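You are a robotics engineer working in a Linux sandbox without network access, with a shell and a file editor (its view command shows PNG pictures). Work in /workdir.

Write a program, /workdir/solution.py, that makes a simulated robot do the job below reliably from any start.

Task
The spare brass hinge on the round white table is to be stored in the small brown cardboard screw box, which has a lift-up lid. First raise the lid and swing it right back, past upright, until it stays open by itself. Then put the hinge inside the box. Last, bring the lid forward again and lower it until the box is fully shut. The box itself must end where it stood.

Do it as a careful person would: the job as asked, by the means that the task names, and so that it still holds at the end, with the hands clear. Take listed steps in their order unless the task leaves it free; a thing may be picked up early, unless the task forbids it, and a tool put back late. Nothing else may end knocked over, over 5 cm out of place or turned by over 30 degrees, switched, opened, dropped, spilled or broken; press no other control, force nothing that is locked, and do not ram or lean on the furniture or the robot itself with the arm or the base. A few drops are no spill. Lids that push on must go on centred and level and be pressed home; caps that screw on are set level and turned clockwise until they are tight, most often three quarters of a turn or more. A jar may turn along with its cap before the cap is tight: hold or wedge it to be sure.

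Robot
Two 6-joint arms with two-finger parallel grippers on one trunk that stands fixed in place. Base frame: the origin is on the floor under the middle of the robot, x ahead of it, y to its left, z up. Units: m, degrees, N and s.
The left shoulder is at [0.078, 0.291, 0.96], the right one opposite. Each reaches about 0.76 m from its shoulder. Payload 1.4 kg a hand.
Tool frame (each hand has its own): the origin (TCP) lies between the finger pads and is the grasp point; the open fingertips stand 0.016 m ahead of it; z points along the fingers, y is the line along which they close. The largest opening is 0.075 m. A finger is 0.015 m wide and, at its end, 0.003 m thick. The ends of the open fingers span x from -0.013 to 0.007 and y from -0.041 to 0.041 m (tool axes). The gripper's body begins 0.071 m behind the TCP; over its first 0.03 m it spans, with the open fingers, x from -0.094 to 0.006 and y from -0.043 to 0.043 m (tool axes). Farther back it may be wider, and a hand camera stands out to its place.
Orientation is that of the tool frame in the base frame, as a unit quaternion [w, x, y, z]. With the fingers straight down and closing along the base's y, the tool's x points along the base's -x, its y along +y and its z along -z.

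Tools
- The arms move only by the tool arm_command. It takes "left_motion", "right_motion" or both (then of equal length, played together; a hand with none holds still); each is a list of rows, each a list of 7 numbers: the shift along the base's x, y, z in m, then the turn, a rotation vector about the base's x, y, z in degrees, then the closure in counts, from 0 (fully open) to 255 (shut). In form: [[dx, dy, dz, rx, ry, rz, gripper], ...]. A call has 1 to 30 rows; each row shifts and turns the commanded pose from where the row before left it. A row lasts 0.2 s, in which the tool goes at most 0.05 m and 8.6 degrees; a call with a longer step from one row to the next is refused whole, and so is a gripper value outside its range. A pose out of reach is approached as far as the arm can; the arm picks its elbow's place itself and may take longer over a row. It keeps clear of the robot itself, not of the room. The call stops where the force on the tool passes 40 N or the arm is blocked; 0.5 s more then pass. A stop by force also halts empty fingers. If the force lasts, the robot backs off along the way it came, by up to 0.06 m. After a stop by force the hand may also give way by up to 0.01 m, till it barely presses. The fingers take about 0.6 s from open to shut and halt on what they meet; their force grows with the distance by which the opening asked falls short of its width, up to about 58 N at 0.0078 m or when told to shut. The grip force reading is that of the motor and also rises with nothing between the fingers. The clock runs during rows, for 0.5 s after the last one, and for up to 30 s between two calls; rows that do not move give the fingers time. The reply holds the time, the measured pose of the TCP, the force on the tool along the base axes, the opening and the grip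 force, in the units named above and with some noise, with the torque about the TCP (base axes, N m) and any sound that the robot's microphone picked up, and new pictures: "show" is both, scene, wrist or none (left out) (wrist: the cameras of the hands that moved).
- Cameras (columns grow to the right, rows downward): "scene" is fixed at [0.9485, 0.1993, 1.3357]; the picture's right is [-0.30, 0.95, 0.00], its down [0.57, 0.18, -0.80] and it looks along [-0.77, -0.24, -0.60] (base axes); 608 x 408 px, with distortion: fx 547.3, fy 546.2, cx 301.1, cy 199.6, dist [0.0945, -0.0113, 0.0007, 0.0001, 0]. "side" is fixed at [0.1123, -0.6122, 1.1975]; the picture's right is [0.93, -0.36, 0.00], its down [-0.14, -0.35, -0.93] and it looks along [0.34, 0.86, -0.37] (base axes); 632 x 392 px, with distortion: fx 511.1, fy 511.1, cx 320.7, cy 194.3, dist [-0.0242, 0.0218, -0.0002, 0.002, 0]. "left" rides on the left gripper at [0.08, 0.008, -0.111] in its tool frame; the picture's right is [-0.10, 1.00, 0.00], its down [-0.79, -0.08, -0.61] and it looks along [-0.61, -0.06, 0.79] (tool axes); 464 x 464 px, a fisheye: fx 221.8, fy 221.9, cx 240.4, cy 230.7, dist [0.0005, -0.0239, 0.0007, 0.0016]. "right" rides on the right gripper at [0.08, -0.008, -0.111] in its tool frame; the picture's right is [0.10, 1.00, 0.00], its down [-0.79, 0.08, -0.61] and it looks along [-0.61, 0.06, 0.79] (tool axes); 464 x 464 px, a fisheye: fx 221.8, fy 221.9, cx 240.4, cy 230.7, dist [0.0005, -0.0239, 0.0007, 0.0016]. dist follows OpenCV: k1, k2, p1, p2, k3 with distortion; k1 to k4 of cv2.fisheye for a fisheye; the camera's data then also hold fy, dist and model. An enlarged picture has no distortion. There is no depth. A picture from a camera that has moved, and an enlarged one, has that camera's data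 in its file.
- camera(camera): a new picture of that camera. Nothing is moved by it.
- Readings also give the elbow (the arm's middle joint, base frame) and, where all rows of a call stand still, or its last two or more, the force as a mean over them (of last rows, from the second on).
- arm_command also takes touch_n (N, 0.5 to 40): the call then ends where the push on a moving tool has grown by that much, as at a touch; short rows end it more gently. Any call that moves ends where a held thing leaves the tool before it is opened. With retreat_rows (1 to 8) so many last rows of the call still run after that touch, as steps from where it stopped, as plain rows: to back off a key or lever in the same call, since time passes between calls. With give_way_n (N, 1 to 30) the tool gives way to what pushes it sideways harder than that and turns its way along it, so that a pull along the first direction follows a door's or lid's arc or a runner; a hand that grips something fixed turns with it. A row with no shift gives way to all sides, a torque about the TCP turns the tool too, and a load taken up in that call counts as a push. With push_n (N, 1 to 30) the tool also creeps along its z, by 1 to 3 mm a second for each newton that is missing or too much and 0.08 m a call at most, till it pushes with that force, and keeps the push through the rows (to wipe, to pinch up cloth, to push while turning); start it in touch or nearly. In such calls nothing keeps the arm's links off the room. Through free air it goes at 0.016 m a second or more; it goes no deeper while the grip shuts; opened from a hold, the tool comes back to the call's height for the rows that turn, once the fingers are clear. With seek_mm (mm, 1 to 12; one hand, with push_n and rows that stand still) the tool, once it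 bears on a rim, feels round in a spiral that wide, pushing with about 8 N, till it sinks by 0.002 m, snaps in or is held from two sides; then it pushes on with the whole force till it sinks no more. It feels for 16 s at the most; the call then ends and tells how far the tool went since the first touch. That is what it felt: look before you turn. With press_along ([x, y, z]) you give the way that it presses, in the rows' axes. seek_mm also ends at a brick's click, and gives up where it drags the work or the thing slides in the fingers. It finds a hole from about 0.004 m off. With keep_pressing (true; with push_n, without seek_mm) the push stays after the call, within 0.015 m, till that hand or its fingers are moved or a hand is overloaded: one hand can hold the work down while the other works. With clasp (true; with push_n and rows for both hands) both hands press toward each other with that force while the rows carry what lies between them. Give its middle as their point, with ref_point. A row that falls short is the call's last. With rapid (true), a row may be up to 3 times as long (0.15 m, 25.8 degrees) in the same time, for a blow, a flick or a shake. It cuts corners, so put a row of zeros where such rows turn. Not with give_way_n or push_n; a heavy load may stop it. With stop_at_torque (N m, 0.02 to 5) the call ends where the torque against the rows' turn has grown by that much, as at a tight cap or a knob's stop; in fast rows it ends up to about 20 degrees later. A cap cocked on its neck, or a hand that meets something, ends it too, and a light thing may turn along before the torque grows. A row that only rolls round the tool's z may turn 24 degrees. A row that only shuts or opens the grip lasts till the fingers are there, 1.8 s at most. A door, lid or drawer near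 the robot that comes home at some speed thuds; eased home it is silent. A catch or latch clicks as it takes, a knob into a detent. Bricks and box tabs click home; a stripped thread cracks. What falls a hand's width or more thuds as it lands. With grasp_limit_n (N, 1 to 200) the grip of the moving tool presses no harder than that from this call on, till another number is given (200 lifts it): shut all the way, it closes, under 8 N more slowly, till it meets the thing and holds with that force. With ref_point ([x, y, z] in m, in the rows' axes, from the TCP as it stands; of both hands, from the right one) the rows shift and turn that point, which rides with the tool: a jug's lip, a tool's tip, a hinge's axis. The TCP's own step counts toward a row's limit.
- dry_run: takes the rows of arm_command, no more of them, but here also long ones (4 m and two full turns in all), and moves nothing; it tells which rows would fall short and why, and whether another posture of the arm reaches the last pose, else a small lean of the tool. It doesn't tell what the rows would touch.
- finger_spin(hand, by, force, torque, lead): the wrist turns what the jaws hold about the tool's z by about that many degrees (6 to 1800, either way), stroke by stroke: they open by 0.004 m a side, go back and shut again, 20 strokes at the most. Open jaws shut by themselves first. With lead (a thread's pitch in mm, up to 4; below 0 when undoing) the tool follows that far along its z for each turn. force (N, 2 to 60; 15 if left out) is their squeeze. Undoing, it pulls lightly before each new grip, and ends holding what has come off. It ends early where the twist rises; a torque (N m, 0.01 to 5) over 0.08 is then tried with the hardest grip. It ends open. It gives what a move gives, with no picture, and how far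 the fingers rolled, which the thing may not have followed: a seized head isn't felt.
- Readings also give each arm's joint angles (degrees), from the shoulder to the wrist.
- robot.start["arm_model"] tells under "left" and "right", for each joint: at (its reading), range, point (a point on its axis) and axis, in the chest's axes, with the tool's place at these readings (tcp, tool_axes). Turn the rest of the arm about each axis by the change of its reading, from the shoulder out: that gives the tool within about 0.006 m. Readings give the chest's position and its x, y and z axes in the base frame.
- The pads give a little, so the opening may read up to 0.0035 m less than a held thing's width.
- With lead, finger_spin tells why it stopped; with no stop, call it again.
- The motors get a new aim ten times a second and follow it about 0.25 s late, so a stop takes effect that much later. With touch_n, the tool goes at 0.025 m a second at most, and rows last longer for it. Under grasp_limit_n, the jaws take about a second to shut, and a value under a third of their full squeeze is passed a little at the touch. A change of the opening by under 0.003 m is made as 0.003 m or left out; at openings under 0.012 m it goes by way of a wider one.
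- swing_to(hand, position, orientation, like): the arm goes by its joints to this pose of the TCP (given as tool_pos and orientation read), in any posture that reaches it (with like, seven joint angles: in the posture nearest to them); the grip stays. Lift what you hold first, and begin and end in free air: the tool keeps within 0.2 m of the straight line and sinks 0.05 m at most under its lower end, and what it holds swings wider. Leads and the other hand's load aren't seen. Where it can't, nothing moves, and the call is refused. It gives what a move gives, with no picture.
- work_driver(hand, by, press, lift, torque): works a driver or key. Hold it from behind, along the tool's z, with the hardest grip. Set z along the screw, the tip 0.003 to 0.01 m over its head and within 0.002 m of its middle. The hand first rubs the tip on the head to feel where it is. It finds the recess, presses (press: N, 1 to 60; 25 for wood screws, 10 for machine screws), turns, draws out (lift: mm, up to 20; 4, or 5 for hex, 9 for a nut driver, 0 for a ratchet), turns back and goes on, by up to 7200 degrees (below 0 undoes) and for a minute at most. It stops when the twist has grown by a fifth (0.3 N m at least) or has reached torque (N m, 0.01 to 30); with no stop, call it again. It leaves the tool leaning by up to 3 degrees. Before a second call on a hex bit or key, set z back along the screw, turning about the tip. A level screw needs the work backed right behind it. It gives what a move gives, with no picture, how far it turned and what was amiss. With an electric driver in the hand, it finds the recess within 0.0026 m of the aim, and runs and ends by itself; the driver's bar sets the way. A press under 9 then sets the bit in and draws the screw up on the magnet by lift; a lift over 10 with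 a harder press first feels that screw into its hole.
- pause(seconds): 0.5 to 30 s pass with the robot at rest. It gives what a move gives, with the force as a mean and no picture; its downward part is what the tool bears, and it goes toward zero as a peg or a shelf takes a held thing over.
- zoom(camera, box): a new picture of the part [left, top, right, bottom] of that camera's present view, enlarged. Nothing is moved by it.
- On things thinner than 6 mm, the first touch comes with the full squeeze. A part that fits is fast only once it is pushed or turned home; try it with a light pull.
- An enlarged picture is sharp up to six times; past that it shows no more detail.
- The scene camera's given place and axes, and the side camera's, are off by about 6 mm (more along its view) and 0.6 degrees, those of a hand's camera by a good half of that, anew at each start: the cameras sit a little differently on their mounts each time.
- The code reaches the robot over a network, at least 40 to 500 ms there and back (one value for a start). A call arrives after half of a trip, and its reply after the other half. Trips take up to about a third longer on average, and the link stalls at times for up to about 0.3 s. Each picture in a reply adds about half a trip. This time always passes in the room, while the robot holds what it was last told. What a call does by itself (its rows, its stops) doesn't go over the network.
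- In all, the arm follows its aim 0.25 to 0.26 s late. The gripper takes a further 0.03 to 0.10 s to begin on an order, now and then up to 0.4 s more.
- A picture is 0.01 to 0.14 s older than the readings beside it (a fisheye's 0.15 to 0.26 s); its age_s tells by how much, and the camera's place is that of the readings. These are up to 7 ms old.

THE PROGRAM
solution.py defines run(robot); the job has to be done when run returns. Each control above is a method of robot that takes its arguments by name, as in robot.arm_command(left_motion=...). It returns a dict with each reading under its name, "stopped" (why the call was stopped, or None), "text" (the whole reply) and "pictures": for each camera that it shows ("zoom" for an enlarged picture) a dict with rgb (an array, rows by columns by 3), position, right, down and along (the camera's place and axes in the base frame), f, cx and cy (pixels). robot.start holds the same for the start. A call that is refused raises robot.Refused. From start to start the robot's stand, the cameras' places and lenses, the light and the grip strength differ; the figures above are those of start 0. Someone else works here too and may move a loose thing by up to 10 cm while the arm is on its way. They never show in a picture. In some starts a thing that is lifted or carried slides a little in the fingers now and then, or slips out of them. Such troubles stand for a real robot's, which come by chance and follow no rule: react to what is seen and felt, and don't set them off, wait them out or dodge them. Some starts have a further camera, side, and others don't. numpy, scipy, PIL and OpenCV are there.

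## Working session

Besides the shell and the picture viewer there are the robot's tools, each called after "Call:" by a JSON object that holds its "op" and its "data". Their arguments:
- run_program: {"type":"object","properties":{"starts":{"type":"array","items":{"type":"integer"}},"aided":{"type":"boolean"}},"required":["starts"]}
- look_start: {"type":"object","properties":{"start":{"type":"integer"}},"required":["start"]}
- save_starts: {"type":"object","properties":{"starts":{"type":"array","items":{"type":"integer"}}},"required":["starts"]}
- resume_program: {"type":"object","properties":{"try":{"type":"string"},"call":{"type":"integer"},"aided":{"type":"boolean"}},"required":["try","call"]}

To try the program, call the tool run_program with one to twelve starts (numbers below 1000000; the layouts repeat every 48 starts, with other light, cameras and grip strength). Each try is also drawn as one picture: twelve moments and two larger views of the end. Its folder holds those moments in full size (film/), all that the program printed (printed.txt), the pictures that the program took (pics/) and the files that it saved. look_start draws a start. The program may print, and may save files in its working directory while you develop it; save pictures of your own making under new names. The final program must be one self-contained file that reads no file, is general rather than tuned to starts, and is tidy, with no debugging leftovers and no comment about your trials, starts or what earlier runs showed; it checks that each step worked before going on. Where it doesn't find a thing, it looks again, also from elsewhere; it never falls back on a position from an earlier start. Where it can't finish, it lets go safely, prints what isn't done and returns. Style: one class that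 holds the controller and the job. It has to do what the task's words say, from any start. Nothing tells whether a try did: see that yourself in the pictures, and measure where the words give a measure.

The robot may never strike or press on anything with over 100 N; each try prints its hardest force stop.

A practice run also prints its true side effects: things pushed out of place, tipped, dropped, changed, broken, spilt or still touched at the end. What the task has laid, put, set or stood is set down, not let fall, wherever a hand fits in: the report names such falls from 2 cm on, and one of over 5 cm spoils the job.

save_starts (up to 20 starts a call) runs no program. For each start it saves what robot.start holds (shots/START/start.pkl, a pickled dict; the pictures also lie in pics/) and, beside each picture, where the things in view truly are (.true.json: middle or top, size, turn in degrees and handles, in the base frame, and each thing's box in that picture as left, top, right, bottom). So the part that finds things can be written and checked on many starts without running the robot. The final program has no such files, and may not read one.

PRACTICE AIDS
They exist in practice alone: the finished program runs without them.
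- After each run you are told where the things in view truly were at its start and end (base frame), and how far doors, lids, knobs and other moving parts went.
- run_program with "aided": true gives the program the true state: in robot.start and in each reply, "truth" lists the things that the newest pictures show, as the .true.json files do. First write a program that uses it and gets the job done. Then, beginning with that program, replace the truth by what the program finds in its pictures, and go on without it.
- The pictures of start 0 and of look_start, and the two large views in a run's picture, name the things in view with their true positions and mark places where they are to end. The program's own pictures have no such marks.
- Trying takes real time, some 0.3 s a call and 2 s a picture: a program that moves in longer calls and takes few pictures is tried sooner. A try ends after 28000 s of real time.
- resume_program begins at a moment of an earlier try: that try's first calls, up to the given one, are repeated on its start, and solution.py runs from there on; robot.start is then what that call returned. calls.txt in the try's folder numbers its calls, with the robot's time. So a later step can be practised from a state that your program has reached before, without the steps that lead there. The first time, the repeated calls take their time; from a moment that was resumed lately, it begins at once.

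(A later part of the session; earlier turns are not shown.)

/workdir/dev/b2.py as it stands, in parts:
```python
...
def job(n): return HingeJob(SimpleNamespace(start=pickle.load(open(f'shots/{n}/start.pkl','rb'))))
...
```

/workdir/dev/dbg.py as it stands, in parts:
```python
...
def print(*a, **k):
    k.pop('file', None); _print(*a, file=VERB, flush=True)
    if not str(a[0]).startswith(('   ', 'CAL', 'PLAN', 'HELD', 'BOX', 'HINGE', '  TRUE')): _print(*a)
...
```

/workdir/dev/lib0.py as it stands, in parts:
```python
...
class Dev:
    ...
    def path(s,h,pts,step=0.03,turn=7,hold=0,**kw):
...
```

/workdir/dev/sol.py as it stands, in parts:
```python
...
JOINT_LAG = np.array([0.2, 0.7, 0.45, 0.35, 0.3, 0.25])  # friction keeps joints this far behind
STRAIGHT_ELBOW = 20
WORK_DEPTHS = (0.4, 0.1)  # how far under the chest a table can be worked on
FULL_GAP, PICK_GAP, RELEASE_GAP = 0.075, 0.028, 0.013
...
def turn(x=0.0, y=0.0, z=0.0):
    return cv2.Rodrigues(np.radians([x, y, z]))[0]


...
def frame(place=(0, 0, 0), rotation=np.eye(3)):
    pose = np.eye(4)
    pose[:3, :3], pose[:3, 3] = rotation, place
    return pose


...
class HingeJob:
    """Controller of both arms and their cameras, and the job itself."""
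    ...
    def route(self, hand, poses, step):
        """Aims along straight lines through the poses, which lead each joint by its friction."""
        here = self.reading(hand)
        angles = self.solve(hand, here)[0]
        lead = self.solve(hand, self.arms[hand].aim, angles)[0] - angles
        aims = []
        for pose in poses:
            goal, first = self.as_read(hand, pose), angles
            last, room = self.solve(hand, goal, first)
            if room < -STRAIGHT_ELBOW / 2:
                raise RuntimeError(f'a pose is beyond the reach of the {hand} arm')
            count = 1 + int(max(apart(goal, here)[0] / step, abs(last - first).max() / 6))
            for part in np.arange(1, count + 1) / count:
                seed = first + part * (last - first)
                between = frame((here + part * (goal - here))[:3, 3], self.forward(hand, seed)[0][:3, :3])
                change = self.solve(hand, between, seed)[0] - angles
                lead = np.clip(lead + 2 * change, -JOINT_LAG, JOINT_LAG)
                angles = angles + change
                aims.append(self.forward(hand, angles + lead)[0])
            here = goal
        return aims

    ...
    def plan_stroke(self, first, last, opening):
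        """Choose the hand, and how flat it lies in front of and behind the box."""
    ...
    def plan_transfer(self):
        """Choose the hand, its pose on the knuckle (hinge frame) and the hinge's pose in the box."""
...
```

```bash
cd /workdir; sed -n 470,1000p dev/sol.py; cat dev/dbg.py
```

```text
                if len(heights) > 3 and heights[-4] - heights[-1] < 0.002:
                    break
            step = np.r_[np.clip(0.7 * error[:2], -0.003, 0.003), -0.003 if sinking else -0.0007]
            angles = self.solve(hand, self.arms[hand].aim)[0]
            angles[steering] += np.degrees(np.linalg.solve(self.forward(hand, angles)[1][:3, steering], step))
            self.send(hand, [self.forward(hand, angles)[0]])
        return False

    def grip(self, hand, gap):
        self.arms[hand].gap = gap
        self.send(hand, [], rest=6)

    def holding(self, hand):
        return self.arms[hand].gap == 0 and self.state[f'{hand}_finger_gap'] > 0.002

    def raised(self, hand, pose, lift):
        """A pose lifted by this much, or by as much of it as the arm can reach."""
        while lift > 0 and self.margin(hand, shift(z=lift) @ pose) < 0:
            lift -= 0.01
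        return shift(z=max(lift, 0)) @ pose

    def rise(self, hand, height=0.16):
        """Lift the hand straight up to this height over the table."""
        lift = self.box[2, 3] + height - self.tool(hand)[2, 3] if self.box is not None else 0
        if lift > 0.015:
            self.follow(hand, [self.raised(hand, self.tool(hand), lift)], 0.015)

    def withdraw(self, hand):
        """Draw a hand that is down at the work back along its fingers, and up."""
        if self.box is not None and self.tool(hand)[2, 3] < self.box[2, 3] + 0.14:
            self.follow(hand, [self.tool(hand) @ shift(z=-0.055)], 0.008)
            self.rise(hand)

    def park(self, hand):
        """Take the hand up and to its own side, clear of the work and of the cameras' view."""
        pose = frame(self.arms[hand].points[1] + [0.2, SIDES[hand] * 0.06, 0.04], DOWN)
        if apart(self.tool(hand), pose)[0] > 0.04:
            with suppress(RuntimeError):
                self.rise(hand)
            self.follow(hand, [pose])

    # ---- Seeing

    def eye(self, camera):
        """True pose of a camera."""
        if camera not in SIDES:
            return camera_pose(self.lenses[camera])
        arm = self.arms[camera]
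        return self.tool(camera) @ frame(arm.mount_error) @ arm.mount

    def view_of(self, camera, picture):
        pose = camera_pose(picture)
        if camera in SIDES:
            pose = self.tool(camera) @ frame(self.arms[camera].mount_error) @ inv(self.reading(camera)) @ pose
        return analyse(picture, pose)

    def enlarge(self, camera, spots, border):
        """An enlarged view round these pixels, or None if they lie outside the camera's picture."""
        lens = self.lenses[camera]
        low, high = spots.min(0), spots.max(0)
        room = min((high - low).max() * (0.5 + border), 0.63 * lens['f'])
        low, high = (np.clip((low + high) / 2 + way * room, 0, lens['rgb'].shape[1::-1]) for way in (-1, 1))
        centre = np.array([lens['cx'], lens['cy']])
        extent = np.maximum(centre - low, high - centre)
        extent *= min(1, WIDEST_ZOOM * lens['f'] / norm(extent))
        low, high = (np.clip(corner, centre - extent, centre + extent).astype(int) for corner in (low, high))
        if (high - low).min() < max(room, 12):
            return None
        reply = self.robot.zoom(camera=camera, box=[*low.tolist(), *high.tolist()])
        return self.view_of(camera, reply['pictures']['zoom'])

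    def come_to_rest(self):
        self.state = self.robot.pause(seconds=0.5)

    def aim_at(self, camera, pose, points, border):
        return self.enlarge(camera, project(self.lenses[camera], apply(inv(self.eye(camera)) @ pose, points)), border)

    def calibrate(self, hand, spot):
        """Measure where the hand's camera really sits, from the fingertips seen against the table."""
        arm = self.arms[hand]
        if arm.calibrated:
            return
        arm.gap = FULL_GAP
        tips = np.array([TIP_CORNER * [1, -1, 1], TIP_CORNER])
        toward_shoulder = (arm.points[1] - spot) * [1, 1, 0]
        heading = turn_between(-toward_shoulder, np.array([1.0, 0, 0])).T
        for back, aside in itertools.product((0.05, 0.09, 0.01), (0, 0.04, -0.04)):
            pose = frame(spot + heading @ [-back, aside * SIDES[hand], 0.15], heading @ DOWN)
            if self.margin(hand, pose) < 5:
                continue
            self.follow(hand, [pose])
            self.come_to_rest()
            view = self.aim_at(hand, self.tool(hand), tips, 0.22)
            found = fingertip_pixels(view.picture, pixels(view, self.tool(hand), tips))
            if found is None:
                continue
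            eye = inv(self.tool(hand)) @ view.pose
            lines = [eye[:3, :3] @ sight_line(view.picture, pixel) for pixel in found]
            across = [np.eye(3) - np.outer(line, line) for line in lines]
            misses = np.concatenate([plane @ (tip - eye[:3, 3]) for plane, tip in zip(across, tips)])
            error = np.linalg.lstsq(np.vstack(across), misses, rcond=None)[0]
            if norm(np.vstack(across) @ error - misses) < 0.0007 and norm(error) < 0.022:
                arm.mount_error, arm.calibrated = error, True
                return
        raise RuntimeError(f'the {hand} camera did not show its fingertips clearly')

    def correct(self, hand, seen, true):
        """Correct an arm's readings so that a thing seen at one pose lies at its true one."""
        arm, tool = self.arms[hand], true @ inv(seen) @ self.tool(hand)
        arm.offset = tool[:3, 3] - self.reading(hand)[:3, 3]
        arm.twist = tool[:3, :3] @ self.reading(hand)[:3, :3].T

    def search(self, shape, choices, heights):
        """Look everywhere for a thing that stands between two heights; choices are guesses at its own angles."""
        for camera in self.viewpoints():
            self.come_to_rest()
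            whole = self.view_of(camera, self.robot.camera(camera=camera)['pictures'][camera])
            lean = 4 if camera in SIDES else 0.7
            spread = [lean, lean, 15, 30, 30, 30] + [10] * len(choices[0])
            fits = []
            for view in filter(None, (self.enlarge(camera, hull[:, 0], 0.3) for hull in blobs(whole, 5)[:6])):
                for hull in sorted(blobs(view, 15), key=cv2.contourArea)[-1:]:
                    guesses = [(pose, angles) for angles in choices for pose in blob_poses(view, hull, shape(*angles))]
                    fits.append(best_fit(view, shape, guesses, spread, 20))
            fits = [fit for fit in fits if fit and fit.share > 0.55 and fit.purity > 0.7
                    and fit.pose[2, 2] > 0.98 and heights[0] < fit.pose[2, 3] < heights[1]]
            if fits:
                return camera, max(fits, key=lambda fit: fit.share * fit.purity)
        return None, None

    def track(self, camera, shape, pose, choices=((),), stray=(4, 20), hidden=None):
        """Look for a thing near a pose, which may be off by about stray (degrees, millimetres)."""
        self.come_to_rest()
        corners = np.concatenate([solid for angles in choices for solid in shape(*angles)])
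        view = self.aim_at(camera, pose, corners, 0.1 + stray[1] / 100)
        if view is None:
            return None
        if hidden is not None:
            view = blacked_out(view, hidden)
        reach = 2 * int(stray[1] / 1000 * view.picture['f'] / norm(pose[:3, 3] - view.pose[:3, 3]) + 1)
        spread = [stray[0]] * 3 + [stray[1]] * 3 + [20] * len(choices[0])
        fit = best_fit(view, shape, [(pose, angles) for angles in choices], spread, reach)
        return fit if fit and fit.share > 0.35 and fit.purity > 0.65 else None

    def viewpoints(self):
        """The cameras to search with: with the arms out of the way, then from elsewhere."""
        for hand in SIDES:
            self.park(hand)
        yield from [*self.fixed_cameras, *SIDES]
        for hand, side in SIDES.items():
            for ahead, inward in ((0.25, 0.12), (0.36, 0.22), (0.36, 0.0)):
                self.follow(hand, [frame(self.arms[hand].points[1] + [ahead, -side * inward, 0], DOWN)])
                yield hand
            self.park(hand)

    def find_box(self):
        lids = [(lid,) for lid in (LID_ANGLES if self.lid_touched else [0])]
        camera, fit = self.search(box_shape, lids, self.state['chest position'][2] - np.array(WORK_DEPTHS))
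        if not fit:
            raise RuntimeError('the box was not found')
        self.box, self.lid, self.box_known = levelled(fit.pose), fit.angles[0], True
        if not self.lid_touched:
            self.first_sight = camera, fit.pose

    def on_table(self, pose):
        return shift(z=self.box[2, 3] - pose[2, 3]) @ levelled(pose)

    def find_hinge(self):
        fit = self.search(hinge_shape, [()], self.box[2, 3] + np.array([-0.04, 0.04]))[1]
        if not fit:
            raise RuntimeError('the hinge was not found')
        self.hinge = self.on_table(fit.pose)

    def see_box(self, hand, lids=None, stray=(4, 20), hidden=None):
        """Correct a hand by a look at the box, and measure the lid's angle."""
        fit = self.track(hand, box_shape, self.box, [(lid,) for lid in lids or [self.lid]], stray, hidden)
        if not fit:
            self.box_known = False
            raise RuntimeError('the box was not seen where it was expected')
        self.correct(hand, fit.pose, self.box)
        self.lid = fit.angles[0]

    def see_hinge(self, hand, stray=(4, 20)):
        """Follow the hinge by a look from a hand, and correct that hand's height and tilt by it."""
        fit = self.track(hand, hinge_shape, self.hinge, stray=stray)
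        if not fit or fit.pose[2, 2] < 0.98 or apart(fit.pose, self.hinge)[1] > 3 * stray[0]:
            raise RuntimeError('the hinge no longer lay where it had been seen')
        self.hinge = self.on_table(fit.pose)
        self.correct(hand, fit.pose, self.hinge)

    def hinge_in_box(self, plan):
        """Look into the box from above for a broad patch of brass; the screws there are narrow."""
        hand = plan.hand
        self.rise(hand)
        self.follow(hand, [self.raised(hand, self.box @ shift(z=0.08) @ plan.bed @ plan.grasp, 0.04)])
        self.see_box(hand)
        view = self.aim_at(hand, self.box, box_shape(0)[0], 0.1)
        x, y = np.meshgrid(np.arange(-28, 29), np.arange(-48, 49))
        floor = np.column_stack([x.ravel() / 1000, y.ravel() / 1000, np.full(x.size, SCREWS_TOP)])
        spots = pixels(view, self.box, floor).T[::-1]
        brown, bright = (map_coordinates(layer, spots, order=1).reshape(x.shape) for layer in (view.brown, view.bright))
        brass = ((brown > 0.5) | (bright > 0.8)).astype(np.uint8)
        return cv2.morphologyEx(brass, cv2.MORPH_OPEN, np.ones((9, 9), np.uint8)).mean() > BRASS_SHARE

    # ---- The lid

    def finger_pose(self, plan, angle, opening, out=0.0):
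        """Pose of the open hand whose lower finger, coming from one end of the box, touches the lid.

        It opens the lid from under the flap and shuts it by the lid's own outer face.
        """
        side = SIDES[plan.hand]
        lean = np.interp(angle, (60, 150), plan.leans)
        rotation = turn(z=side * np.interp(angle, (60, 150), (5, 0))) @ turn(x=-side * lean) @ DOWN
        edge = [TIP_HALF_WIDTH if opening else -TIP_HALF_WIDTH, side * FULL_GAP / 2, TIP_AHEAD]
        radius = np.interp(angle, (0, 30), (0.0775, 0.073)) if opening else 0.054
        touch = LID_PIVOT + turn(y=-angle) @ [radius, side * (0.042 + out), 0]
        return self.box @ frame(touch - rotation @ edge, rotation)

    def plan_stroke(self, first, last, opening):
        """Choose the hand, and how flat it lies in front of and behind the box."""
        plans = [SimpleNamespace(hand=hand, leans=leans) for hand in SIDES for leans in LEANS]
        for plan in plans:
            clear = last - 15 if opening else last + 20
            plan.poses = [shift(z=0.03) @ self.finger_pose(plan, first, opening, 0.07),
                          *(self.finger_pose(plan, angle, opening, out) for angle, out in (
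                              (first, 0.04), (first, 0), (80, 0), (last, 0), (clear, 0), (clear, 0.06))),
                          self.finger_pose(plan, 70, True, 0.07)]
            plan.room = self.margin(plan.hand, *plan.poses)
            plan.rating = min(plan.room, 6) + sum(plan.leans) / 20 + plan.room / 100
        plan = self.choose(plans)
        if plan is None:
            raise RuntimeError('the lid was out of reach')
        return plan

    def swing_lid(self, opening):
        """One stroke of the lid from its present angle to wide open or shut, measured afterwards."""
        self.box_known = False
        first, last = (self.lid - 10, LID_BACK) if opening else (self.lid + 24, -2)
        plan = self.plan_stroke(first, last, opening)
        hand = plan.hand
        self.arms[hand].gap = FULL_GAP
        self.calibrate(hand, apply(self.box, (0, SIDES[hand] * 0.19, 0)))
        self.follow(hand, [self.raised(hand, plan.poses[0], 0.05), plan.poses[0]])
        self.see_box(hand)
        self.settle(hand, self.finger_pose(plan, first, opening, 0.04))
        self.see_box(hand, stray=(2, 8))
        self.settle(hand, self.finger_pose(plan, first, opening, 0.025))
        self.lid_touched = True
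        self.follow(hand, [self.finger_pose(plan, first, opening)], 0.005)
        arc = np.linspace(first, last, 2 + int(abs(last - first) / 4))[1:]
        self.follow(hand, [self.finger_pose(plan, angle, opening) for angle in arc])
        self.follow(hand, plan.poses[-3:-1], 0.01)
        self.follow(hand, plan.poses[-1:])
        self.see_box(hand, LID_ANGLES)
        self.box_known = True
        if self.lid < LID_OPEN if opening else self.lid > LID_SHUT:
            raise RuntimeError(f'the lid stood at {self.lid:.0f} degrees')

    # ---- The hinge

    def clearance(self, pose):
        """How far the hand in this pose keeps from the box and its open lid."""
        x, y, z = apply(inv(self.box) @ pose, HAND_BULK).T
        top = BOX_HEIGHT + np.maximum(LID_PIVOT[0] - x, 0) * np.tan(np.radians(180 - LID_OPEN))
        back = LID_PIVOT[0] - LID_LENGTH - FLAP_LENGTH
        return np.max([abs(y) - BOX_HALF_LENGTH, x - BOX_HALF_WIDTH, back - x, z - top], 0).min()

    def plan_transfer(self):
        """Choose the hand, its pose on the knuckle (hinge frame) and the hinge's pose in the box."""
        plans = []
        for hand, heading, pitch in itertools.product(SIDES, (0, 180), (0, 10, -10, 20, -20, 30, -30)):
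            rotation = turn(z=heading) @ turn(y=-pitch) @ DOWN
            grasp = frame(LEAF * UP - rotation @ [0.005 * np.sign(pitch), 0, TIP_AHEAD], rotation)
            at_hinge = [shift(z=lift) @ self.hinge @ grasp for lift in (0.08, 0, 0.08)]
            reach = self.margin(hand, *at_hinge[:2])
            drawback = abs(pitch) / 5 + 1000 * max(0.015 - self.clearance(at_hinge[1]), 0)
            for way, roll in itertools.product((90, -90), (ENTRY_ROLL, -ENTRY_ROLL)) if reach > 0 else ():
                bed = frame(rotation=turn(y=-roll) @ turn(z=way))
                at_box = [shift(z=lift) @ self.box @ bed @ grasp for lift in (0.09, 0.02)]
                room = min(reach, self.margin(hand, *at_box))
                plans.append(SimpleNamespace(hand=hand, grasp=grasp, bed=bed, poses=at_hinge + at_box, room=room,
                                             rating=min(room, 12) + room / 50 - drawback))
        return self.choose(plans)

    def draw_hinge_near(self):
        """Pull a hinge that is too far off to be grasped toward a shoulder, by a fingertip on its far leaf."""
        hand = min(SIDES, key=lambda side: norm(self.arms[side].points[1] - self.hinge[:3, 3]))
        heading = turn_between(np.array([1.0, 0, 0]), (self.hinge[:3, 3] - self.arms[hand].points[1]) * [1, 1, 0])
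        rotation = heading @ turn(y=-35) @ DOWN

        def tip_at(beyond, height):
            tip = self.hinge[:3, 3] + heading @ [beyond, 0, LEAF + height]
            return frame(tip - rotation @ [TIP_HALF_WIDTH, 0, TIP_AHEAD], rotation)

        self.calibrate(hand, self.hinge[:3, 3] - heading @ [0.1, 0, 0])
        self.arms[hand].gap = 0.004
        for height in (0.08, 0.025):
            self.follow(hand, [tip_at(0.015, height)], 0.015)
            self.see_hinge(hand)
        self.lower(hand, tip_at(0.015, -0.006))
        self.follow(hand, [tip_at(0.01, -0.003), tip_at(-0.05, -0.003), tip_at(-0.05, 0.05)], 0.005)

    def see_grasp(self, plan):
        """Measure how the hinge sits in the hand."""
        fit = self.track(plan.hand, hinge_shape, self.tool(plan.hand) @ inv(plan.held), stray=(3, 6))
        if not self.holding(plan.hand):
            raise RuntimeError('the hand was empty')
        if not fit:
            raise RuntimeError('the hinge did not sit well in the hand')
        plan.held = inv(fit.pose) @ self.tool(plan.hand)

    def pick_hinge(self, plan):
        hand = plan.hand
        self.arms[hand].gap = PICK_GAP
        self.follow(hand, [self.raised(hand, shift(z=0.08) @ self.hinge @ plan.grasp, 0.02)])
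        for height, stray in ((0.05, (4, 20)), (0.02, (2, 8))):
            self.see_hinge(hand, stray)
            self.follow(hand, [shift(z=height) @ self.hinge @ plan.grasp], 0.01)
        self.see_hinge(hand, (2, 8))
        self.lower(hand, shift(z=-0.006) @ self.hinge @ plan.grasp)
        self.grip(hand, 0)
        plan.held, plan.source = plan.grasp, self.reading(hand)
        self.transfer = plan
        self.follow(hand, [shift(z=0.04) @ self.hinge @ plan.grasp], 0.008)
        self.see_grasp(plan)

    def put_hinge(self, plan):
        """The hinge is almost as wide as the box, so it goes in tilted, low edge first."""
        hand = plan.hand

        def over_box(height, toward_high_edge=0.0, along=0.0):
            return self.box @ shift(-toward_high_edge * np.sign(plan.bed[0, 2]), along, height) @ plan.bed @ plan.held

        droop = HINGE_HALF_WIDTH * abs(plan.bed[0, 2])
        clear = BOX_HEIGHT + droop
        self.arms[hand].offset, self.arms[hand].twist = plan.correction
        beside = 0.12 * np.sign(apply(inv(self.box), self.tool(hand)[:3, 3])[1])
        self.follow(hand, [over_box(clear + 0.03, along=beside)], 0.015)
        self.see_grasp(plan)
        for height, stray in ((0.03, (2, 10)), (0.012, (1.5, 5))):
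            self.follow(hand, [over_box(clear + height, 0.003)], 0.01)
            self.see_box(hand, None, stray, apply(self.tool(hand) @ inv(plan.held), np.concatenate(hinge_shape())))
        for height, offset in ((BOX_HEIGHT + 0.002, 0.003), (BOX_HEIGHT - droop - 0.006, -0.002)):
            if not self.lower(hand, over_box(height, offset)):
                raise RuntimeError("the hinge caught on the box's rim")
        self.lower(hand, over_box(SCREWS_TOP + droop, 0.001))
        self.grip(hand, RELEASE_GAP)
        self.withdraw(hand)

    def store_hinge(self):
        if self.transfer and self.hinge_in_box(self.transfer):
            return
        self.transfer = None
        self.find_hinge()
        plan = self.plan_transfer()
        if plan is None:
            self.draw_hinge_near()
            raise RuntimeError('the hinge lay too far off and had to be pulled nearer')
        self.calibrate(plan.hand, self.hinge[:3, 3])
        self.hinge_in_box(plan)
        plan.correction = self.arms[plan.hand].offset, self.arms[plan.hand].twist
        self.pick_hinge(plan)
        self.put_hinge(plan)
        if not self.hinge_in_box(plan):
            raise RuntimeError('the hinge was not seen in the box')

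    # ---- The job

    def let_go(self):
        """Lay a hinge that is still held back where it was taken, and draw both hands away."""
        self.come_to_rest()
        for hand, arm in self.arms.items():
            if self.holding(hand):
                source = frame(self.transfer.source[:3, 3] + arm.offset, arm.twist @ self.transfer.source[:3, :3])
                self.rise(hand, 0.11)
                self.follow(hand, [shift(z=0.08) @ source, shift(z=0.02) @ source], 0.015)
                self.lower(hand, source)
                self.transfer = None
            if arm.gap == 0:
                self.grip(hand, RELEASE_GAP)
            with suppress(RuntimeError):
                self.withdraw(hand)
            self.park(hand)

    def persist(self, step):
        """Try a step, each time from parked hands, until it has worked; tells whether it did."""
        for _ in range(ATTEMPTS):
            try:
                self.let_go()
                if not self.box_known:
                    self.find_box()
                step()
                return True
            except (RuntimeError, self.robot.Refused) as mishap:
                print(f'Setback: {mishap}.')
        return False

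    def check_box(self):
        camera, home = self.first_sight
        fit = self.track(camera, box_shape, home, [(0,)], (8, 20)) if camera not in SIDES else None
        if fit:
            print('END', np.round(apart(fit.pose, home), 4).tolist(), fit.angles)

    def run(self):
        steps = [('opening the lid', lambda: self.swing_lid(opening=True)),
                 ('putting the hinge into the box', self.store_hinge),
                 ('shutting the lid', lambda: self.swing_lid(opening=False)),
                 ('checking where the box stands', self.check_box)]
        while steps and self.persist(steps[0][1]):
            steps.pop(0)
        if steps:
            with suppress(RuntimeError, self.robot.Refused):
                self.let_go()
        print('Not done: ' + ', '.join(name for name, _ in steps) if steps else 'The hinge is in the shut box.')


def run(robot):
    HingeJob(robot).run()


# ======== development wrapper ========
import pickle, traceback, time
np.set_printoptions(suppress=True, linewidth=200, precision=1)
LOG = []
VERB = open('verbose.txt', 'w'); _print = print
def print(*a, **k):
    k.pop('file', None); _print(*a, file=VERB, flush=True)
    if not str(a[0]).startswith(('   ', 'CAL', 'PLAN', 'HELD', 'BOX', 'HINGE', '  TRUE')): _print(*a)
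_best_fit = best_fit
def best_fit(view, shape, guesses, spread, reach):
    fit = _best_fit(view, shape, guesses, spread, reach)
    LOG.append(dict(picture={k: (cv2.imencode('.png', v)[1] if k == 'rgb' else v) for k, v in view.picture.items()}, pose=view.pose, shape=shape.__name__, guesses=guesses, spread=spread, reach=reach, fit=fit and vars(fit), tag=JOB.stack[:]))
    if fit: print('   fit#%d %s n=%d share %.2f purity %.2f' % (len(LOG) - 1, shape.__name__[:-6], fit.count, fit.share, fit.purity), fit.angles)
    return fit
class Dbg(HingeJob):
    stack = []
    def truth(s, tag=''):
        if 'truth' not in s.robot.start: return
        T = {}
        for c in s.fixed_cameras:
            for t in s.robot.camera(camera=c)['truth']: T.setdefault(t['name'], t)
            if 'hinge' in T and 'brown screw box' in T: break
        g = lambda n, *k: [T[n].get(x) for x in k] if n in T else None
        print('  TRUE', tag, 'lid', g('screw box lid', 'now'), g('screw box flap', 'now'), 'box', g('brown screw box', 'centre', 'yaw', 'tilt'), 'hinge', g('hinge', 'centre', 'yaw', 'tilt'))
    def correct(s, hand, seen, true):
        a = s.tool(hand); super().correct(hand, seen, true); b = s.tool(hand)
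        print('   corr', hand, s.box[:3, :3].T @ (b - a)[:3, 3] * 1000, s.box[:3, :3].T @ turn_vector(b @ inv(a)), 'tot', s.arms[hand].offset * 1000, turn_vector(s.arms[hand].twist))
    def follow(s, hand, poses, step=0.025):
        try: super().follow(hand, poses, step)
        finally:
            B = s.box if s.box is not None else np.eye(4); t = s.tool(hand); q = s.solve(hand, s.reading(hand))[0]
            print('   go %s t=%.0f' % (hand[0], s.state['time_s']), apply(inv(B), poses[-1][:3, 3]) * 1000, 'err', B[:3, :3].T @ (t - poses[-1])[:3, 3] * 1000, B[:3, :3].T @ turn_vector(t @ inv(poses[-1])), 'lag', np.round(s.solve(hand, s.arms[hand].aim, q)[0] - q, 1), 'Fz', s.state[hand + '_wrist_force'][2], 'gap', s.state[hand + '_finger_gap'])
    def lower(s, hand, pose):
        out = []; send = s.send
        def spy(*a, **k):
            try: send(*a, **k)
            finally: out.append('%.1f,%.0f,%.0f' % tuple(s.box[:3, :3].T @ (s.tool(hand) - pose)[:3, 3] * 1000))
        s.send = spy
        try: r = super().lower(hand, pose)
        finally: del s.send; print('   low', ' '.join(out), 'Fz', s.state[hand + '_wrist_force'][2])
        return r
    def aim_at(s, *a):
        v = super().aim_at(*a); s.lastview = v; return v
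    def keep(s, tag):
        v = s.lastview
        LOG.append(dict(picture={k: (cv2.imencode('.png', x)[1] if k == 'rgb' else x) for k, x in v.picture.items()}, pose=v.pose, shape='box_shape', fit=None, box=s.box, tag=[tag])); print('   keep#%d' % (len(LOG) - 1))
    def choose(s, plans):
        dr = s.robot.dry_run; n = []
        class R:
            Refused = s.robot.Refused
            def dry_run(self, **k):
                r = dr(**k); n.append(r['text'][:110]); return r
        robot, s.robot = s.robot, R()
        try: return super().choose(plans)
        finally: s.robot = robot; print('   dry', len(n), n[:3])
EMPTY = False
def _wrap(name, show):
    f = getattr(Dbg, name)
    def g(s, *a, **k):
        s.stack.append(name)
        try:
            r = f(s, *a, **k); show(s, r, *a, **k); return r
        except RuntimeError as e:
            print('   FAIL', name, e); raise
        finally: s.stack.pop()
    setattr(Dbg, name, g)
def _p(T): return '%s yaw %.1f' % (np.round(T[:3, 3], 3).tolist(), np.degrees(np.arctan2(T[1, 0], T[0, 0])))
def _g(G): return '%s %s' % (G[:3, 3] * 1000, turn_vector(G[:3, :3] @ DOWN))
_wrap('find_box', lambda s, r: print('BOX', _p(s.box), s.lid, s.first_sight[0]))
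_wrap('find_hinge', lambda s, r, *a, **k: print('HINGE', _p(s.hinge)))
_wrap('calibrate', lambda s, r, h, *a: print('CAL', h, s.arms[h].mount_error * 1000))
_wrap('plan_stroke', lambda s, r, *a: print('STROKE', r.hand, r.leans, round(r.room)))
_wrap('plan_transfer', lambda s, r: print('PLAN', r and (r.hand, _g(r.grasp), turn_vector(r.bed), round(r.room))))
_wrap('swing_lid', lambda s, r, *a, **k: (print('LID', round(s.lid, 1)), s.truth()))
_wrap('see_grasp', lambda s, r, p: print('HELD', _g(p.held), s.state[p.hand + '_finger_gap']))
_wrap('pick_hinge', lambda s, r, *a: s.truth('picked'))
_wrap('put_hinge', lambda s, r, p, *a: s.truth('put'))
_wrap('hinge_in_box', lambda s, r, p: (print('   BRASS', r), s.keep('inside' if s.transfer else 'empty')))
_wrap('let_go', lambda s, r: s.box is not None and s.truth('let go'))
_wrap('draw_hinge_near', lambda s, r: s.truth('drawn'))
def run(robot):
    global JOB
    JOB = Dbg(robot)
    try: MAIN(JOB)
    except Exception: print(traceback.format_exc()[-500:])
    pickle.dump(LOG, open('log.pkl', 'wb'))
def MAIN(j): j.run()
```

```bash
cd /workdir; ls runs | tail -20; cat runs/024_start16/verbose.txt | cut -c1-220; cat dev/r1.py; cat dev/b2.py
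```

```text
021_start6
022_start14
022_start15
022_start16
022_start19
022_start21
022_start27
022_start29
022_start47
022_start51
022_start53
023_start19
024_start14
024_start16
024_start19
024_start21
025_start16
026_start16
027_start16
028_start16
   go l t=4 [ 279.4  354.6 1000.1] err [-2.8  0.9 -0.3] [0.2 0.5 0.3] lag [-0.  -0.5 -0.3  0.1 -0.6 -0.4] Fz -2.1 gap 0.075
   go r t=7 [ 274.5 -346.2 1000.1] err [ 1.1 -1.9 -1.7] [-0.3  0.1  0.1] lag [-0.1  0.4 -0.5  0.  -0.7 -0. ] Fz -1.2 gap 0.075
   fit#0 box n=113 share 0.64 purity 0.92 [-8.8]
   fit#1 box n=169 share 0.98 purity 0.98 [-0.3]
   fit#2 box n=41 share 0.24 purity 1.00 [4.2]
BOX [0.452, 0.068, 0.718] yaw 29.7 -0.2768477794007813 scene
   dry 1 ['every row is in reach']
STROKE left (70, 68) 17
   go l t=15 [-37.1 223.5 150. ] err [-0.   1.8 -0.5] [ 0.4  0.3 -0.1] lag [ 0.4  0.5  0.5 -0.6 -0.4  0.6] Fz 0.7 gap 0.075
CAL left [-3.7  3.7  1.9]
   go l t=22 [ 48.5 114.9 108.3] err [ 1.5 -0.3 -1. ] [0.4 0.5 0.3] lag [-0.1  0.7  0.  -1.4 -0.6  0.2] Fz 3.2 gap 0.075
   fit#3 box n=123 share 0.94 purity 0.99 [-1.1]
   corr left [-11.5   3.1   2.5] [ 0.2 -4.5 -1.1] tot [-11.6  -3.    2.5] [ 2.4 -3.8 -1.1]
   go l t=26 [48.5 84.9 78.3] err [ 0.9 -1.1 -0.3] [-0.1 -0.1  0.1] lag [ 0.1  0.4 -0.3  0.1  0.2 -0. ] Fz 0.6 gap 0.075
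   fit#4 box n=166 share 0.91 purity 0.95 [-1.4]
   corr left [ 1.3  0.9 -0.3] [-0.1  0.1  0.2] tot [-10.9  -1.5   2.2] [ 2.2 -3.7 -1. ]
   go l t=29 [48.5 69.9 78.3] err [ 0.3 -0.8 -0.3] [-0.1  0.2 -0. ] lag [ 0.1  0.4 -0.2 -0.2  0.4 -0. ] Fz 2.9 gap 0.075
   go l t=31 [48.5 44.9 78.3] err [-1.9 -0.3 -0.6] [ 0.   0.2 -0.1] lag [ 0.   0.7 -0.7 -0.1  0.2  0.1] Fz 2.7 gap 0.075
   go l t=41 [-85.   43.  137.1] err [-2.1  1.3 -3. ] [0.4 0.6 0.2] lag [ 0.   0.3  0.  -0.   0.1 -0.1] Fz 1.6 gap 0.075
   go l t=44 [-71.5 103.3 150.5] err [0.2 0.4 0.1] [0.1 0.  0.2] lag [-0.2 -0.5  0.4  0.1 -0.4 -0.3] Fz -3.5 gap 0.075
   go l t=46 [ -2.7 114.6 160.7] err [ 0.2  1.2 -1.6] [ 0.4  0.4 -0. ] lag [ 0.   0.6 -0.2 -0.7 -0.2  0.3] Fz 2.6 gap 0.075
   fit#5 box n=105 share 0.77 purity 0.91 [147.9]
   corr left [0.8 0.3 0.8] [-0.5 -0.4 -1.2] tot [-10.4  -0.9   3. ] [ 2.  -4.3 -2.1]
LID 147.9
  TRUE  lid [147.9] [0.9] box [[0.459, 0.069, 0.745], 121.0, 0] hinge [[0.52, -0.076, 0.723], 90.0, 0]
   go l t=55 [ -8.4 334.4 282.2] err [ 0.2  1.4 -0.7] [0.2 0.6 0. ] lag [ 0.2  0.2 -0.2 -0.   0.3  0. ] Fz -3.3 gap 0.075
  TRUE let go lid [147.9] [0.9] box [[0.459, 0.069, 0.745], 121.0, 0] hinge [[0.52, -0.076, 0.723], 90.0, 0]
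   fit#6 hinge n=139 share 0.97 purity 0.97 []
   fit#7 hinge n=83 share 0.62 purity 0.89 []
   fit#8 hinge n=29 share 0.17 purity 0.59 []
HINGE [0.51, -0.095, 0.718] yaw 0.4
   dry 1 ['every row is in reach']
PLAN ('right', '[ 2.1  0.  18.6] [  0. -10.   0.]', array([-11.8, -11.8,  89.4]), 28)
   go r t=65 [ -80.8 -164.6  150. ] err [-0.5  0.7  1.2] [ 0.3 -0.1  0.1] lag [ 0.2  1.  -0.8  0.4  0.  -0.1] Fz -0.6 gap 0.075
   go r t=68 [ -84.9 -204.4  150. ] err [-0.2  0.3  1.9] [-0.   0.  -0.1] lag [-0.2  0.8 -0.2 -0.   0.3 -0.4] Fz -0.2 gap 0.075
CAL right [-1.7  1.2  2.4]
   go r t=76 [ -4.8   2.1 138. ] err [-2.  -0.8 -0.8] [-0.   0.4  0.1] lag [ 0.3 -0.1  0.  -0.5 -0.2 -0.2] Fz 0.1 gap 0.075
   fit#9 box n=135 share 0.85 purity 0.96 [148.9]
   corr right [-3.7 -5.5 -4.3] [-2.9  0.6  4.4] tot [-0.5 -6.7 -4.3] [-2.8 -1.   4.4]
   BRASS False
   keep#10
   go r t=83 [ -29.2 -170.8  118.6] err [-5.  -0.9 -4.8] [-0.   1.1  0.1] lag [-0.1  0.1 -0.5  0.2  0.3  0.5] Fz 0.5 gap 0.0281
   fit#11 hinge n=158 share 0.97 purity 0.97 []
   corr right [ 3.2 -1.1 -0.8] [ 0.6  1.6 -0. ] tot [ 2.9 -6.  -5.1] [-3.1  0.7  4.5]
   go r t=87 [ -11.7 -177.    68.6] err [-2.9 -1.5  0. ] [-0.1  0.1  0. ] lag [-0.   1.6 -1.3  0.4  0.2  0.4] Fz 0.6 gap 0.0281
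   fit#12 hinge n=219 share 0.97 purity 0.97 []
   corr right [ 0.  -0.1  0.9] [ 0.1  0.  -0. ] tot [ 2.9 -6.1 -4.3] [-3.   0.8  4.5]
   go r t=91 [ -12.5 -175.1   38.6] err [-0.8 -1.   0.7] [0.  0.1 0.1] lag [ 0.3  0.9  0.2 -0.3  0.2  0.5] Fz 1.6 gap 0.0281
   fit#13 hinge n=4 share 0.02 purity 0.50 []
   FAIL pick_hinge the hinge no longer lay where it had been seen
Setback: the hinge no longer lay where it had been seen.
   go r t=97 [ -21.6 -171.1   93.2] err [-2.8 -2.3 -2.3] [0.1 0.6 0.1] lag [ 0.5 -0.9 -0.5  0.1  0.4  0.7] Fz -2.1 gap 0.0281
   go r t=99 [ -24.4 -173.4  160. ] err [-1.1 -1.   0.3] [-0.3 -0.1 -0.1] lag [ 0.2  1.4 -1.8  1.  -0.   0.2] Fz -2.4 gap 0.0281
   go r t=103 [-359.9 -271.9  282.2] err [-0.7 -0.4  0.8] [-0.2  0.1  0.1] lag [-0.2 -0.6  0.6  0.2 -0.5 -0.1] Fz 2.0 gap 0.0281
  TRUE let go lid [147.9] [0.9] box [[0.459, 0.069, 0.745], 121.0, 0] hinge [[0.465, -0.045, 0.723], 128.0, 0]
   fit#14 hinge n=178 share 0.98 purity 0.98 []
   fit#15 hinge n=81 share 0.61 purity 0.88 []
   fit#16 hinge n=36 share 0.24 purity 0.80 []
HINGE [0.473, -0.053, 0.718] yaw -141.4
   dry 1 ['every row is in reach']
PLAN ('right', '[ 0.  0. 18.] [  0.   0. 180.]', array([ 11.8, -11.8, -89.4]), 14)
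CAL right [-1.7  1.2  2.4]
   go r t=114 [ -4.7   0.  137.4] err [-2.2 -2.1  0.8] [0.1 0.2 0. ] lag [ 0.4  1.4 -1.5  0.5 -0.1 -0.1] Fz -1.5 gap 0.0281
   fit#17 box n=133 share 0.92 purity 0.98 [148.7]
   corr right [-2.9  1.2  1.3] [-1.2 -1.1  0.2] tot [-0.2 -6.5 -3. ] [-3.6 -0.7  4.6]
   BRASS False
   keep#18
   go r t=120 [ -42.  -115.8  108. ] err [14.8 -0.9 -0.6] [ 0.6 -4.   0.2] lag [-0.   3.  -4.8  6.4 -0.1  0.4] Fz -1.2 gap 0.0281
   fit#19 hinge n=151 share 0.93 purity 0.93 []
   corr right [-3.4 -2.5 -3.9] [ 1.4 -1.9  0. ] tot [ -1.9 -10.3  -6.9] [-1.5 -1.8  4.6]
   go r t=121 [ -36.5 -119.7   68. ] err [14.2  0.7 34.2] [ 1.9 -7.4  1.7] lag [-0.1  0.9 -0.7  5.9 -0.2  0.4] Fz -1.2 gap 0.0281
   FAIL pick_hinge a pose is beyond the reach of the right arm
Setback: a pose is beyond the reach of the right arm.
   go r t=123 [ -29.3 -121.   156.8] err [  7.1   1.9 -54.5] [ 0.  0. -0.] lag [-0.   0.8 -0.4  5.7 -0.2  0.3] Fz -1.9 gap 0.0281
   go r t=126 [ -22.2 -119.   102.3] err [ -3.7   1.1 -23.1] [-0.2  1.8 -0.1] lag [0. 0. 0. 0. 0. 0.] Fz -2.5 gap 0.0281
   go r t=130 [-359.9 -271.9  282.2] err [-1.7 -1.9  9.1] [-0.8 -1.1 -0. ] lag [ 0.3  0.3  0.9 -0.7  0.2  0.2] Fz 0.4 gap 0.0281
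  TRUE let go lid [147.9] [0.9] box [[0.459, 0.069, 0.745], 121.0, 0] hinge [[0.465, -0.045, 0.723], 128.0, 0]
   fit#20 hinge n=180 share 0.99 purity 0.99 []
   fit#21 hinge n=82 share 0.62 purity 0.88 []
   fit#22 hinge n=35 share 0.24 purity 0.80 []
HINGE [0.473, -0.053, 0.718] yaw -141.4
   dry 1 ['every row is in reach']
PLAN ('right', '[-2.1  0.  18.6] [ 15.7  -0.  179.3]', array([ 11.8, -11.8, -89.4]), 28)
CAL right [-1.7  1.2  2.4]
   go r t=141 [ -4.8   2.1 138. ] err [-2.7 -0.8  4.4] [ 0.3  0.  -0.2] lag [ 0.3  1.8 -1.5  0.4 -0.1 -0.5] Fz -0.7 gap 0.0281
   fit#23 box n=159 share 0.95 purity 0.96 [148.9]
   corr right [2.5 1.9 3.2] [-1.   0.8 -0.2] tot [-0.7 -7.4 -3.7] [-2.8 -1.5  4.3]
   BRASS False
   keep#24
   go r t=147 [ -40.1 -115.5  118.6] err [-4.9 -0.7  2.5] [-0.2  0.4  0. ] lag [-0.2  1.8 -1.   0.3  0.2  0.4] Fz 0.8 gap 0.0281
   fit#25 hinge n=168 share 0.92 purity 0.92 []
   corr right [-0.4 -2.2 -1.7] [ 1.1 -0.2 -0. ] tot [ 0.1 -9.5 -5.4] [-1.8 -1.2  4.3]
   go r t=152 [ -40.3 -120.    68.6] err [-2.9 -0.8  3.5] [ 0.  -0.2  0.1] lag [ 0.1  2.  -1.3  0.2  0.4  0.4] Fz 1.6 gap 0.0281
   fit#26 hinge n=226 share 1.00 purity 1.00 []
   corr right [1.  0.1 1. ] [-0.1  0.8  0. ] tot [ 0.9 -9.  -4.4] [-2.2 -0.5  4.3]
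   go r t=155 [ -41.9 -119.    38.6] err [-2.2  0.   6.2] [ 0.1 -0.2  0.1] lag [ 0.2  2.1 -0.8 -0.3  0.4  0.3] Fz 2.3 gap 0.0281
   fit#27 hinge n=208 share 0.92 purity 0.99 []
   corr right [0.4 0.1 0. ] [-0.1  0.4  0. ] tot [ 1.2 -8.7 -4.3] [-2.5 -0.2  4.4]
   low -1.4,-1,28 0.4,-1,24 -1.2,-1,20 -1.2,-1,16 -0.5,-0,15 -0.1,-0,12 -1.3,-0,7 -1.0,-0,7 -0.4,-0,7 -0.4,-0,6 Fz 4.5
   go r t=174 [ -43.2 -117.3   58.6] err [-4.  -1.4  1.5] [-0.2  0.1 -0.3] lag [-0.   0.3 -2.   0.8 -0.5  0.1] Fz -2.7 gap 0.0058
   fit#28 hinge n=182 share 0.82 purity 0.95 []
HELD [-3.2 -0.5 19.9] [ -13.5    2.  -179.1] 0.0058
  TRUE picked lid [147.9] [0.9] box [[0.459, 0.069, 0.745], 121.0, 0] hinge [[0.461, -0.047, 0.763], 128.0, 0]
   go r t=180 [  -5.6 -116.8  107. ] err [-6.9 -2.2 -3.2] [ 0.2  1.1 -0.3] lag [ 0.2 -0.3 -0.7 -0.7  0.1 -0.3] Fz -2.5 gap 0.0058
   fit#29 hinge n=169 share 0.76 purity 0.95 []
HELD [-4.3  0.  20. ] [ -12.1   -1.2 -179.4] 0.0058
   go r t=186 [ -2.1   4.3 107.2] err [-4.2 -2.2  0.5] [0.3 0.7 0.1] lag [ 0.5  1.5 -1.7  0.2  0.9  0.5] Fz -0.6 gap 0.0058
   fit#30 box n=137 share 0.74 purity 0.96 [147.9]
   corr right [ 1.8  0.7 -1. ] [0.  1.2 0.3] tot [ 0.5 -5.9 -4.6] [-3.3 -0.4  4.7]
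   go r t=190 [-2.1  4.3 89.2] err [-6.2 -2.6 -6.2] [-0.1  1.5 -0. ] lag [ 0.4  0.6 -0.4 -0.8  0.9  0.4] Fz 0.3 gap 0.0058
   fit#31 box n=124 share 0.63 purity 0.96 [147.3]
   corr right [ 0.1 -0.5 -0.8] [ 0.1  0.4 -0.1] tot [ 0.9 -6.2 -5.4] [-3.5 -0.   4.6]
   low -4.0,-2,11 -0.1,-0,12 1.6,0,12 0.7,0,9 0.7,1,7 -2.8,-1,0 Fz -0.1
   low 3.3,0,16 0.8,-1,14 0.6,0,12 0.1,0,10 0.4,1,9 -1.4,0,2 0.6,0,0 Fz 0.3
   low -0.9,1,13 -1.0,1,10 -0.6,-0,8 0.2,0,4 0.1,-0,3 -1.7,-0,-2 Fz 0.6
   go r t=220 [-15.3  -2.8  90.4] err [-3.4 -1.8  1.5] [-0.1  0.5 -0.1] lag [-0.1 -0.1 -0.2 -0.1  0.1 -0.2] Fz -2.0 gap 0.0127
   go r t=222 [-18.7  -4.5 160. ] err [-2.7 -2.1  3.5] [-0.1  0.5 -0.1] lag [ 0.  -0.3 -0.3 -0.7  0.2 -0.2] Fz -3.1 gap 0.0127
  TRUE put lid [148.3] [1.1] box [[0.458, 0.068, 0.745], 120.0, 0] hinge [[0.446, 0.062, 0.735], -150.0, 0]
   go r t=224 [ -4.8   2.1 138. ] err [-3.4 -0.1  5.3] [0.2 0.1 0.2] lag [-0.   1.8 -0.3 -0.7 -0.1 -0.2] Fz 0.6 gap 0.0127
   fit#32 box n=161 share 0.96 purity 0.96 [148.9]
   corr right [-0.6  2.5  1.4] [-0.3 -1.4  0.2] tot [-0.8 -4.3 -4. ] [-3.1 -1.5  4.8]
   BRASS True
   keep#33
   go r t=230 [ -8.8   4.6 160. ] err [-2.9 -0.9 -3.2] [-0.3  0.9  0.1] lag [-0.  -0.1 -0.4 -0.4 -0.1 -0. ] Fz -1.1 gap 0.0127
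   go r t=234 [-359.9 -271.9  282.2] err [-2.6 -0.5  5.9] [-0.3 -0.3 -0.3] lag [ 0.3 -0.1  0.4 -0.7  0.3  0.4] Fz -1.0 gap 0.0127
  TRUE let go lid [148.3] [1.1] box [[0.458, 0.068, 0.745], 120.0, 0] hinge [[0.446, 0.062, 0.735], -150.0, 0]
   dry 1 ['every row is in reach']
STROKE left (70, 68) 14
CAL left [-3.7  3.7  1.9]
   go l t=242 [-96.1 112.8 128.9] err [-2.9  1.3 -1.7] [0.3 0.9 0.3] lag [ 0.   0.3 -0.5  0.3 -0.6 -0.5] Fz 1.8 gap 0.075
   fit#34 box n=94 share 0.71 purity 0.97 [148.6]
   corr left [-0.2  2.4  0. ] [-0.4 -0.1  0.5] tot [-11.7   1.1   3. ] [ 1.7 -4.6 -1.7]
   go l t=246 [-96.1  82.8  98.9] err [-0.7 -0.8  0.2] [-0.1  0.2  0.1] lag [-0.   0.6 -0.5  0.   0.1 -0.2] Fz 3.2 gap 0.075
   fit#35 box n=96 share 0.57 purity 0.94 [149.3]
   corr left [-1.2 -0.5 -0.4] [-0.  -0.4  0.5] tot [-12.5   0.1   2.6] [ 1.9 -4.9 -1.2]
   go l t=249 [-96.1  67.8  98.9] err [ 0.3 -0.5  0.7] [-0.6  0.1  0.3] lag [ 0.2  0.2 -0.6  1.9  0.2 -0.5] Fz 2.0 gap 0.075
   go l t=251 [-96.1  42.8  98.9] err [ 0.2 -0.1 -0.6] [-0.2  0.2  0.1] lag [ 0.3  0.3 -0.4  0.9  0.4 -0.1] Fz 0.4 gap 0.075
   go l t=262 [11.3 43.5 90.2] err [ 1.8 -1.4  6.8] [-1.2 -0.6 -0.2] lag [-0.1  1.2 -0.5  0.8  0.2 -0.8] Fz 3.3 gap 0.0749
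   go l t=265 [  8.7 103.5 108.8] err [-0.8 -1.1  1.7] [-0.1 -0.3  0.5] lag [-0.5 -0.3 -0.2  1.3 -1.  -0.9] Fz -2.7 gap 0.075
   go l t=267 [ -2.7 114.6 160.7] err [-1.4 -0.1 -0.2] [-0.   0.2  0.3] lag [-0.4 -0.6 -0.1  1.2 -0.7 -0.9] Fz -2.4 gap 0.075
   fit#36 box n=88 share 0.99 purity 1.00 [-0.1]
   corr left [ 3.  -1.3  0.9] [ 0.8  0.7 -1. ] tot [-9.2  0.5  3.6] [ 2.2 -3.9 -2.2]
LID -0.1
  TRUE  lid [-0.0] [1.5] box [[0.458, 0.067, 0.745], 121.0, 0] hinge [[0.446, 0.061, 0.735], -149.0, 0]
   go l t=276 [ -8.4 334.4 282.2] err [-0.2 -0.1  0.4] [-0.5  0.4  0.4] lag [ 0.2  0.5 -0.2  0.1  0.9 -0.3] Fz -3.5 gap 0.075
  TRUE let go lid [-0.0] [1.5] box [[0.458, 0.067, 0.745], 121.0, 0] hinge [[0.446, 0.061, 0.735], -149.0, 0]
   fit#37 box n=159 share 0.97 purity 0.97 [0.1]
END [0.0036, 1.0041] [0.1]
The hinge is in the shut box.
import sys;sys.path.insert(0,'dev')
from b2 import *
rng=np.random.default_rng(1)
for n,(b,f,h) in enumerate([((.46,.07),30,(.52,-.0895)),((.375,-.205),-15,(.305,-.36)),((.36,.02),30,(.42,-.14)),((.41,.07),30,(.47,-.09))]):
    j=job(n); j.box=frame((*b,.72),turn(z=f)); out=[]
    for k in range(30):
        a=rng.uniform(0,2*np.pi); r=rng.uniform(.05,.1); p=np.array(h)+r*np.array([np.cos(a),np.sin(a)])
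        j.hinge=frame((*p,.72),turn(z=rng.uniform(0,180))); P=j.plan_transfer()
        out.append('X%.2f'%p[0] if P is None or P.room<2 else '%s%d'%(P.hand[0],round(np.degrees(np.arccos(-P.grasp[2,2]))/10)))
    print(n,' '.join(out))
exec(open('dev/sol.py').read())
import pickle,time
np.set_printoptions(suppress=True,linewidth=200,precision=1)
def job(n): return HingeJob(SimpleNamespace(start=pickle.load(open(f'shots/{n}/start.pkl','rb'))))
if __name__=='__main__':
    j=job(3); B=frame((.41,.07,.72),turn(z=30))
    print(j.arms['right'].rest,j.arms['right'].axes[5],j.arms['right'].tool[:3,2])
    for y in(90,-90): print(y,j.solve('right',B@shift(z=.12)@frame(rotation=turn(z=y)@DOWN)))
    rng=np.random.default_rng(0);bad=0;t=time.time();N=0
    for n in range(10):
        j=job(n)
        for h in SIDES:
            for k in range(40):
                q=rng.uniform([-40,10,25,-80,35,-115],[70,70,170,85,145,115]); P=j.forward(h,q)[0]
                if P[2,2]>-.3: continue
                a,m=j.solve(h,P); N+=1
                if abs(a-q).max()>1: bad+=1; bad<6 and print(h,q,a,m)
    print(bad,N,(time.time()-t)/N)
```

```bash
cd /workdir; python - <<'E'
s=open('dev/sol.py').read()
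s=s.replace("STRAIGHT_ELBOW = 20\n","STRAIGHT_ELBOW = 32  # a straighter arm is hard to steer\nOVERREACH = 6  # how far a corrected pose may pass a joint's planning limit\n")
s=s.replace("if room < -STRAIGHT_ELBOW / 2:","if room < -OVERREACH:")
open('dev/sol.py','w').write(s)
E
cat > dev/r3.py <<'E'
import sys;sys.path.insert(0,'dev')
from b2 import *
HingeJob.choose=lambda s,plans: max((p for p in plans if p.room>0),key=lambda p:p.rating,default=None)
rng=np.random.default_rng(1)
for n,(b,f,h) in enumerate([((.46,.07),30,(.52,-.0895)),((.375,-.205),-15,(.305,-.36)),((.36,.02),30,(.42,-.14)),((.41,.07),30,(.47,-.09))]):
  for m in (n,n+4):
    j=job(m); j.box=frame((*b,.72),turn(z=f)); out=[]
    for a,bb,o in((-10,142,True),(170,-2,False)):
        P=j.plan_stroke(a,bb,o); out.append('%s%s r%d'%(P.hand[0],P.leans,P.room))
    for k in range(20):
        a=rng.uniform(0,2*np.pi); r=rng.uniform(.05,.1) if k else 0; p=np.array(h)+r*np.array([np.cos(a),np.sin(a)])
        j.hinge=frame((*p,.72),turn(z=rng.uniform(0,180) if k else 0)); P=j.plan_transfer()
        out.append('X%.2f'%p[0] if P is None else '%s%d/%d'%(P.hand[0],round(np.degrees(np.arccos(-P.grasp[2,2]))/10),P.room))
    print(n,' '.join(out))
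E
python dev/r3.py
```

```text
0 l(70, 68) r18 l(70, 68) r13 r1/10 r3/33 r1/4 r0/12 r1/28 r1/18 r3/28 r3/37 r0/23 r0/14 X0.57 X0.58 r0/23 r0/23 r0/23 r3/17 r0/23 r2/25 r3/27 X0.60
0 l(70, 68) r18 l(70, 68) r13 r1/10 r0/20 r0/23 r0/0 r2/35 r2/35 r0/23 r3/21 r0/23 r3/27 r2/27 r2/34 r1/25 r0/23 r0/23 r1/22 r0/17 r3/22 r2/25 r1/26
1 l(70, 68) r25 l(70, 68) r26 r0/45 r1/19 r0/31 r1/17 r0/47 r1/18 r0/41 r0/46 r0/43 r0/28 r0/18 r0/48 r0/45 r0/46 r0/48 r0/44 r0/34 r0/37 r0/48 r1/16
1 l(70, 68) r25 l(70, 68) r26 r0/45 r0/26 r0/44 r0/30 r0/43 r1/20 r0/38 r0/43 r1/21 r0/13 r0/45 r0/42 r0/47 r0/42 r0/27 r0/43 r0/45 r0/31 r0/41 r0/42
2 l(62, 50) r9 l(62, 50) r6 r0/33 r0/17 r0/43 r0/24 r1/31 r0/28 r0/41 r0/25 r0/20 r0/23 r0/43 r1/26 r0/13 r0/35 r2/44 r0/22 r0/26 r0/26 r0/14 r0/28
2 l(62, 50) r9 l(62, 50) r6 r0/33 r0/23 r0/45 r0/36 r0/32 r0/20 r0/23 r0/25 r0/43 r0/29 r0/22 r1/25 r0/28 r0/21 r0/32 r0/32 r0/38 r0/37 r0/28 r0/15
3 l(70, 68) r6 l(68, 55) r9 r0/18 r0/23 r0/31 r1/27 r1/24 r1/3 r2/34 r0/23 r0/23 r1/36 l3/20 r0/12 r0/15 r0/21 r1/24 r0/33 r0/11 r0/30 X0.56 l0/19
3 l(70, 68) r6 l(68, 55) r9 r0/18 r0/34 r0/11 r2/33 r2/11 r3/22 r2/44 r0/33 r0/31 r1/11 r0/35 r1/14 r2/14 r2/12 r1/26 r1/17 r2/17 r1/11 r0/16 r1/11
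```

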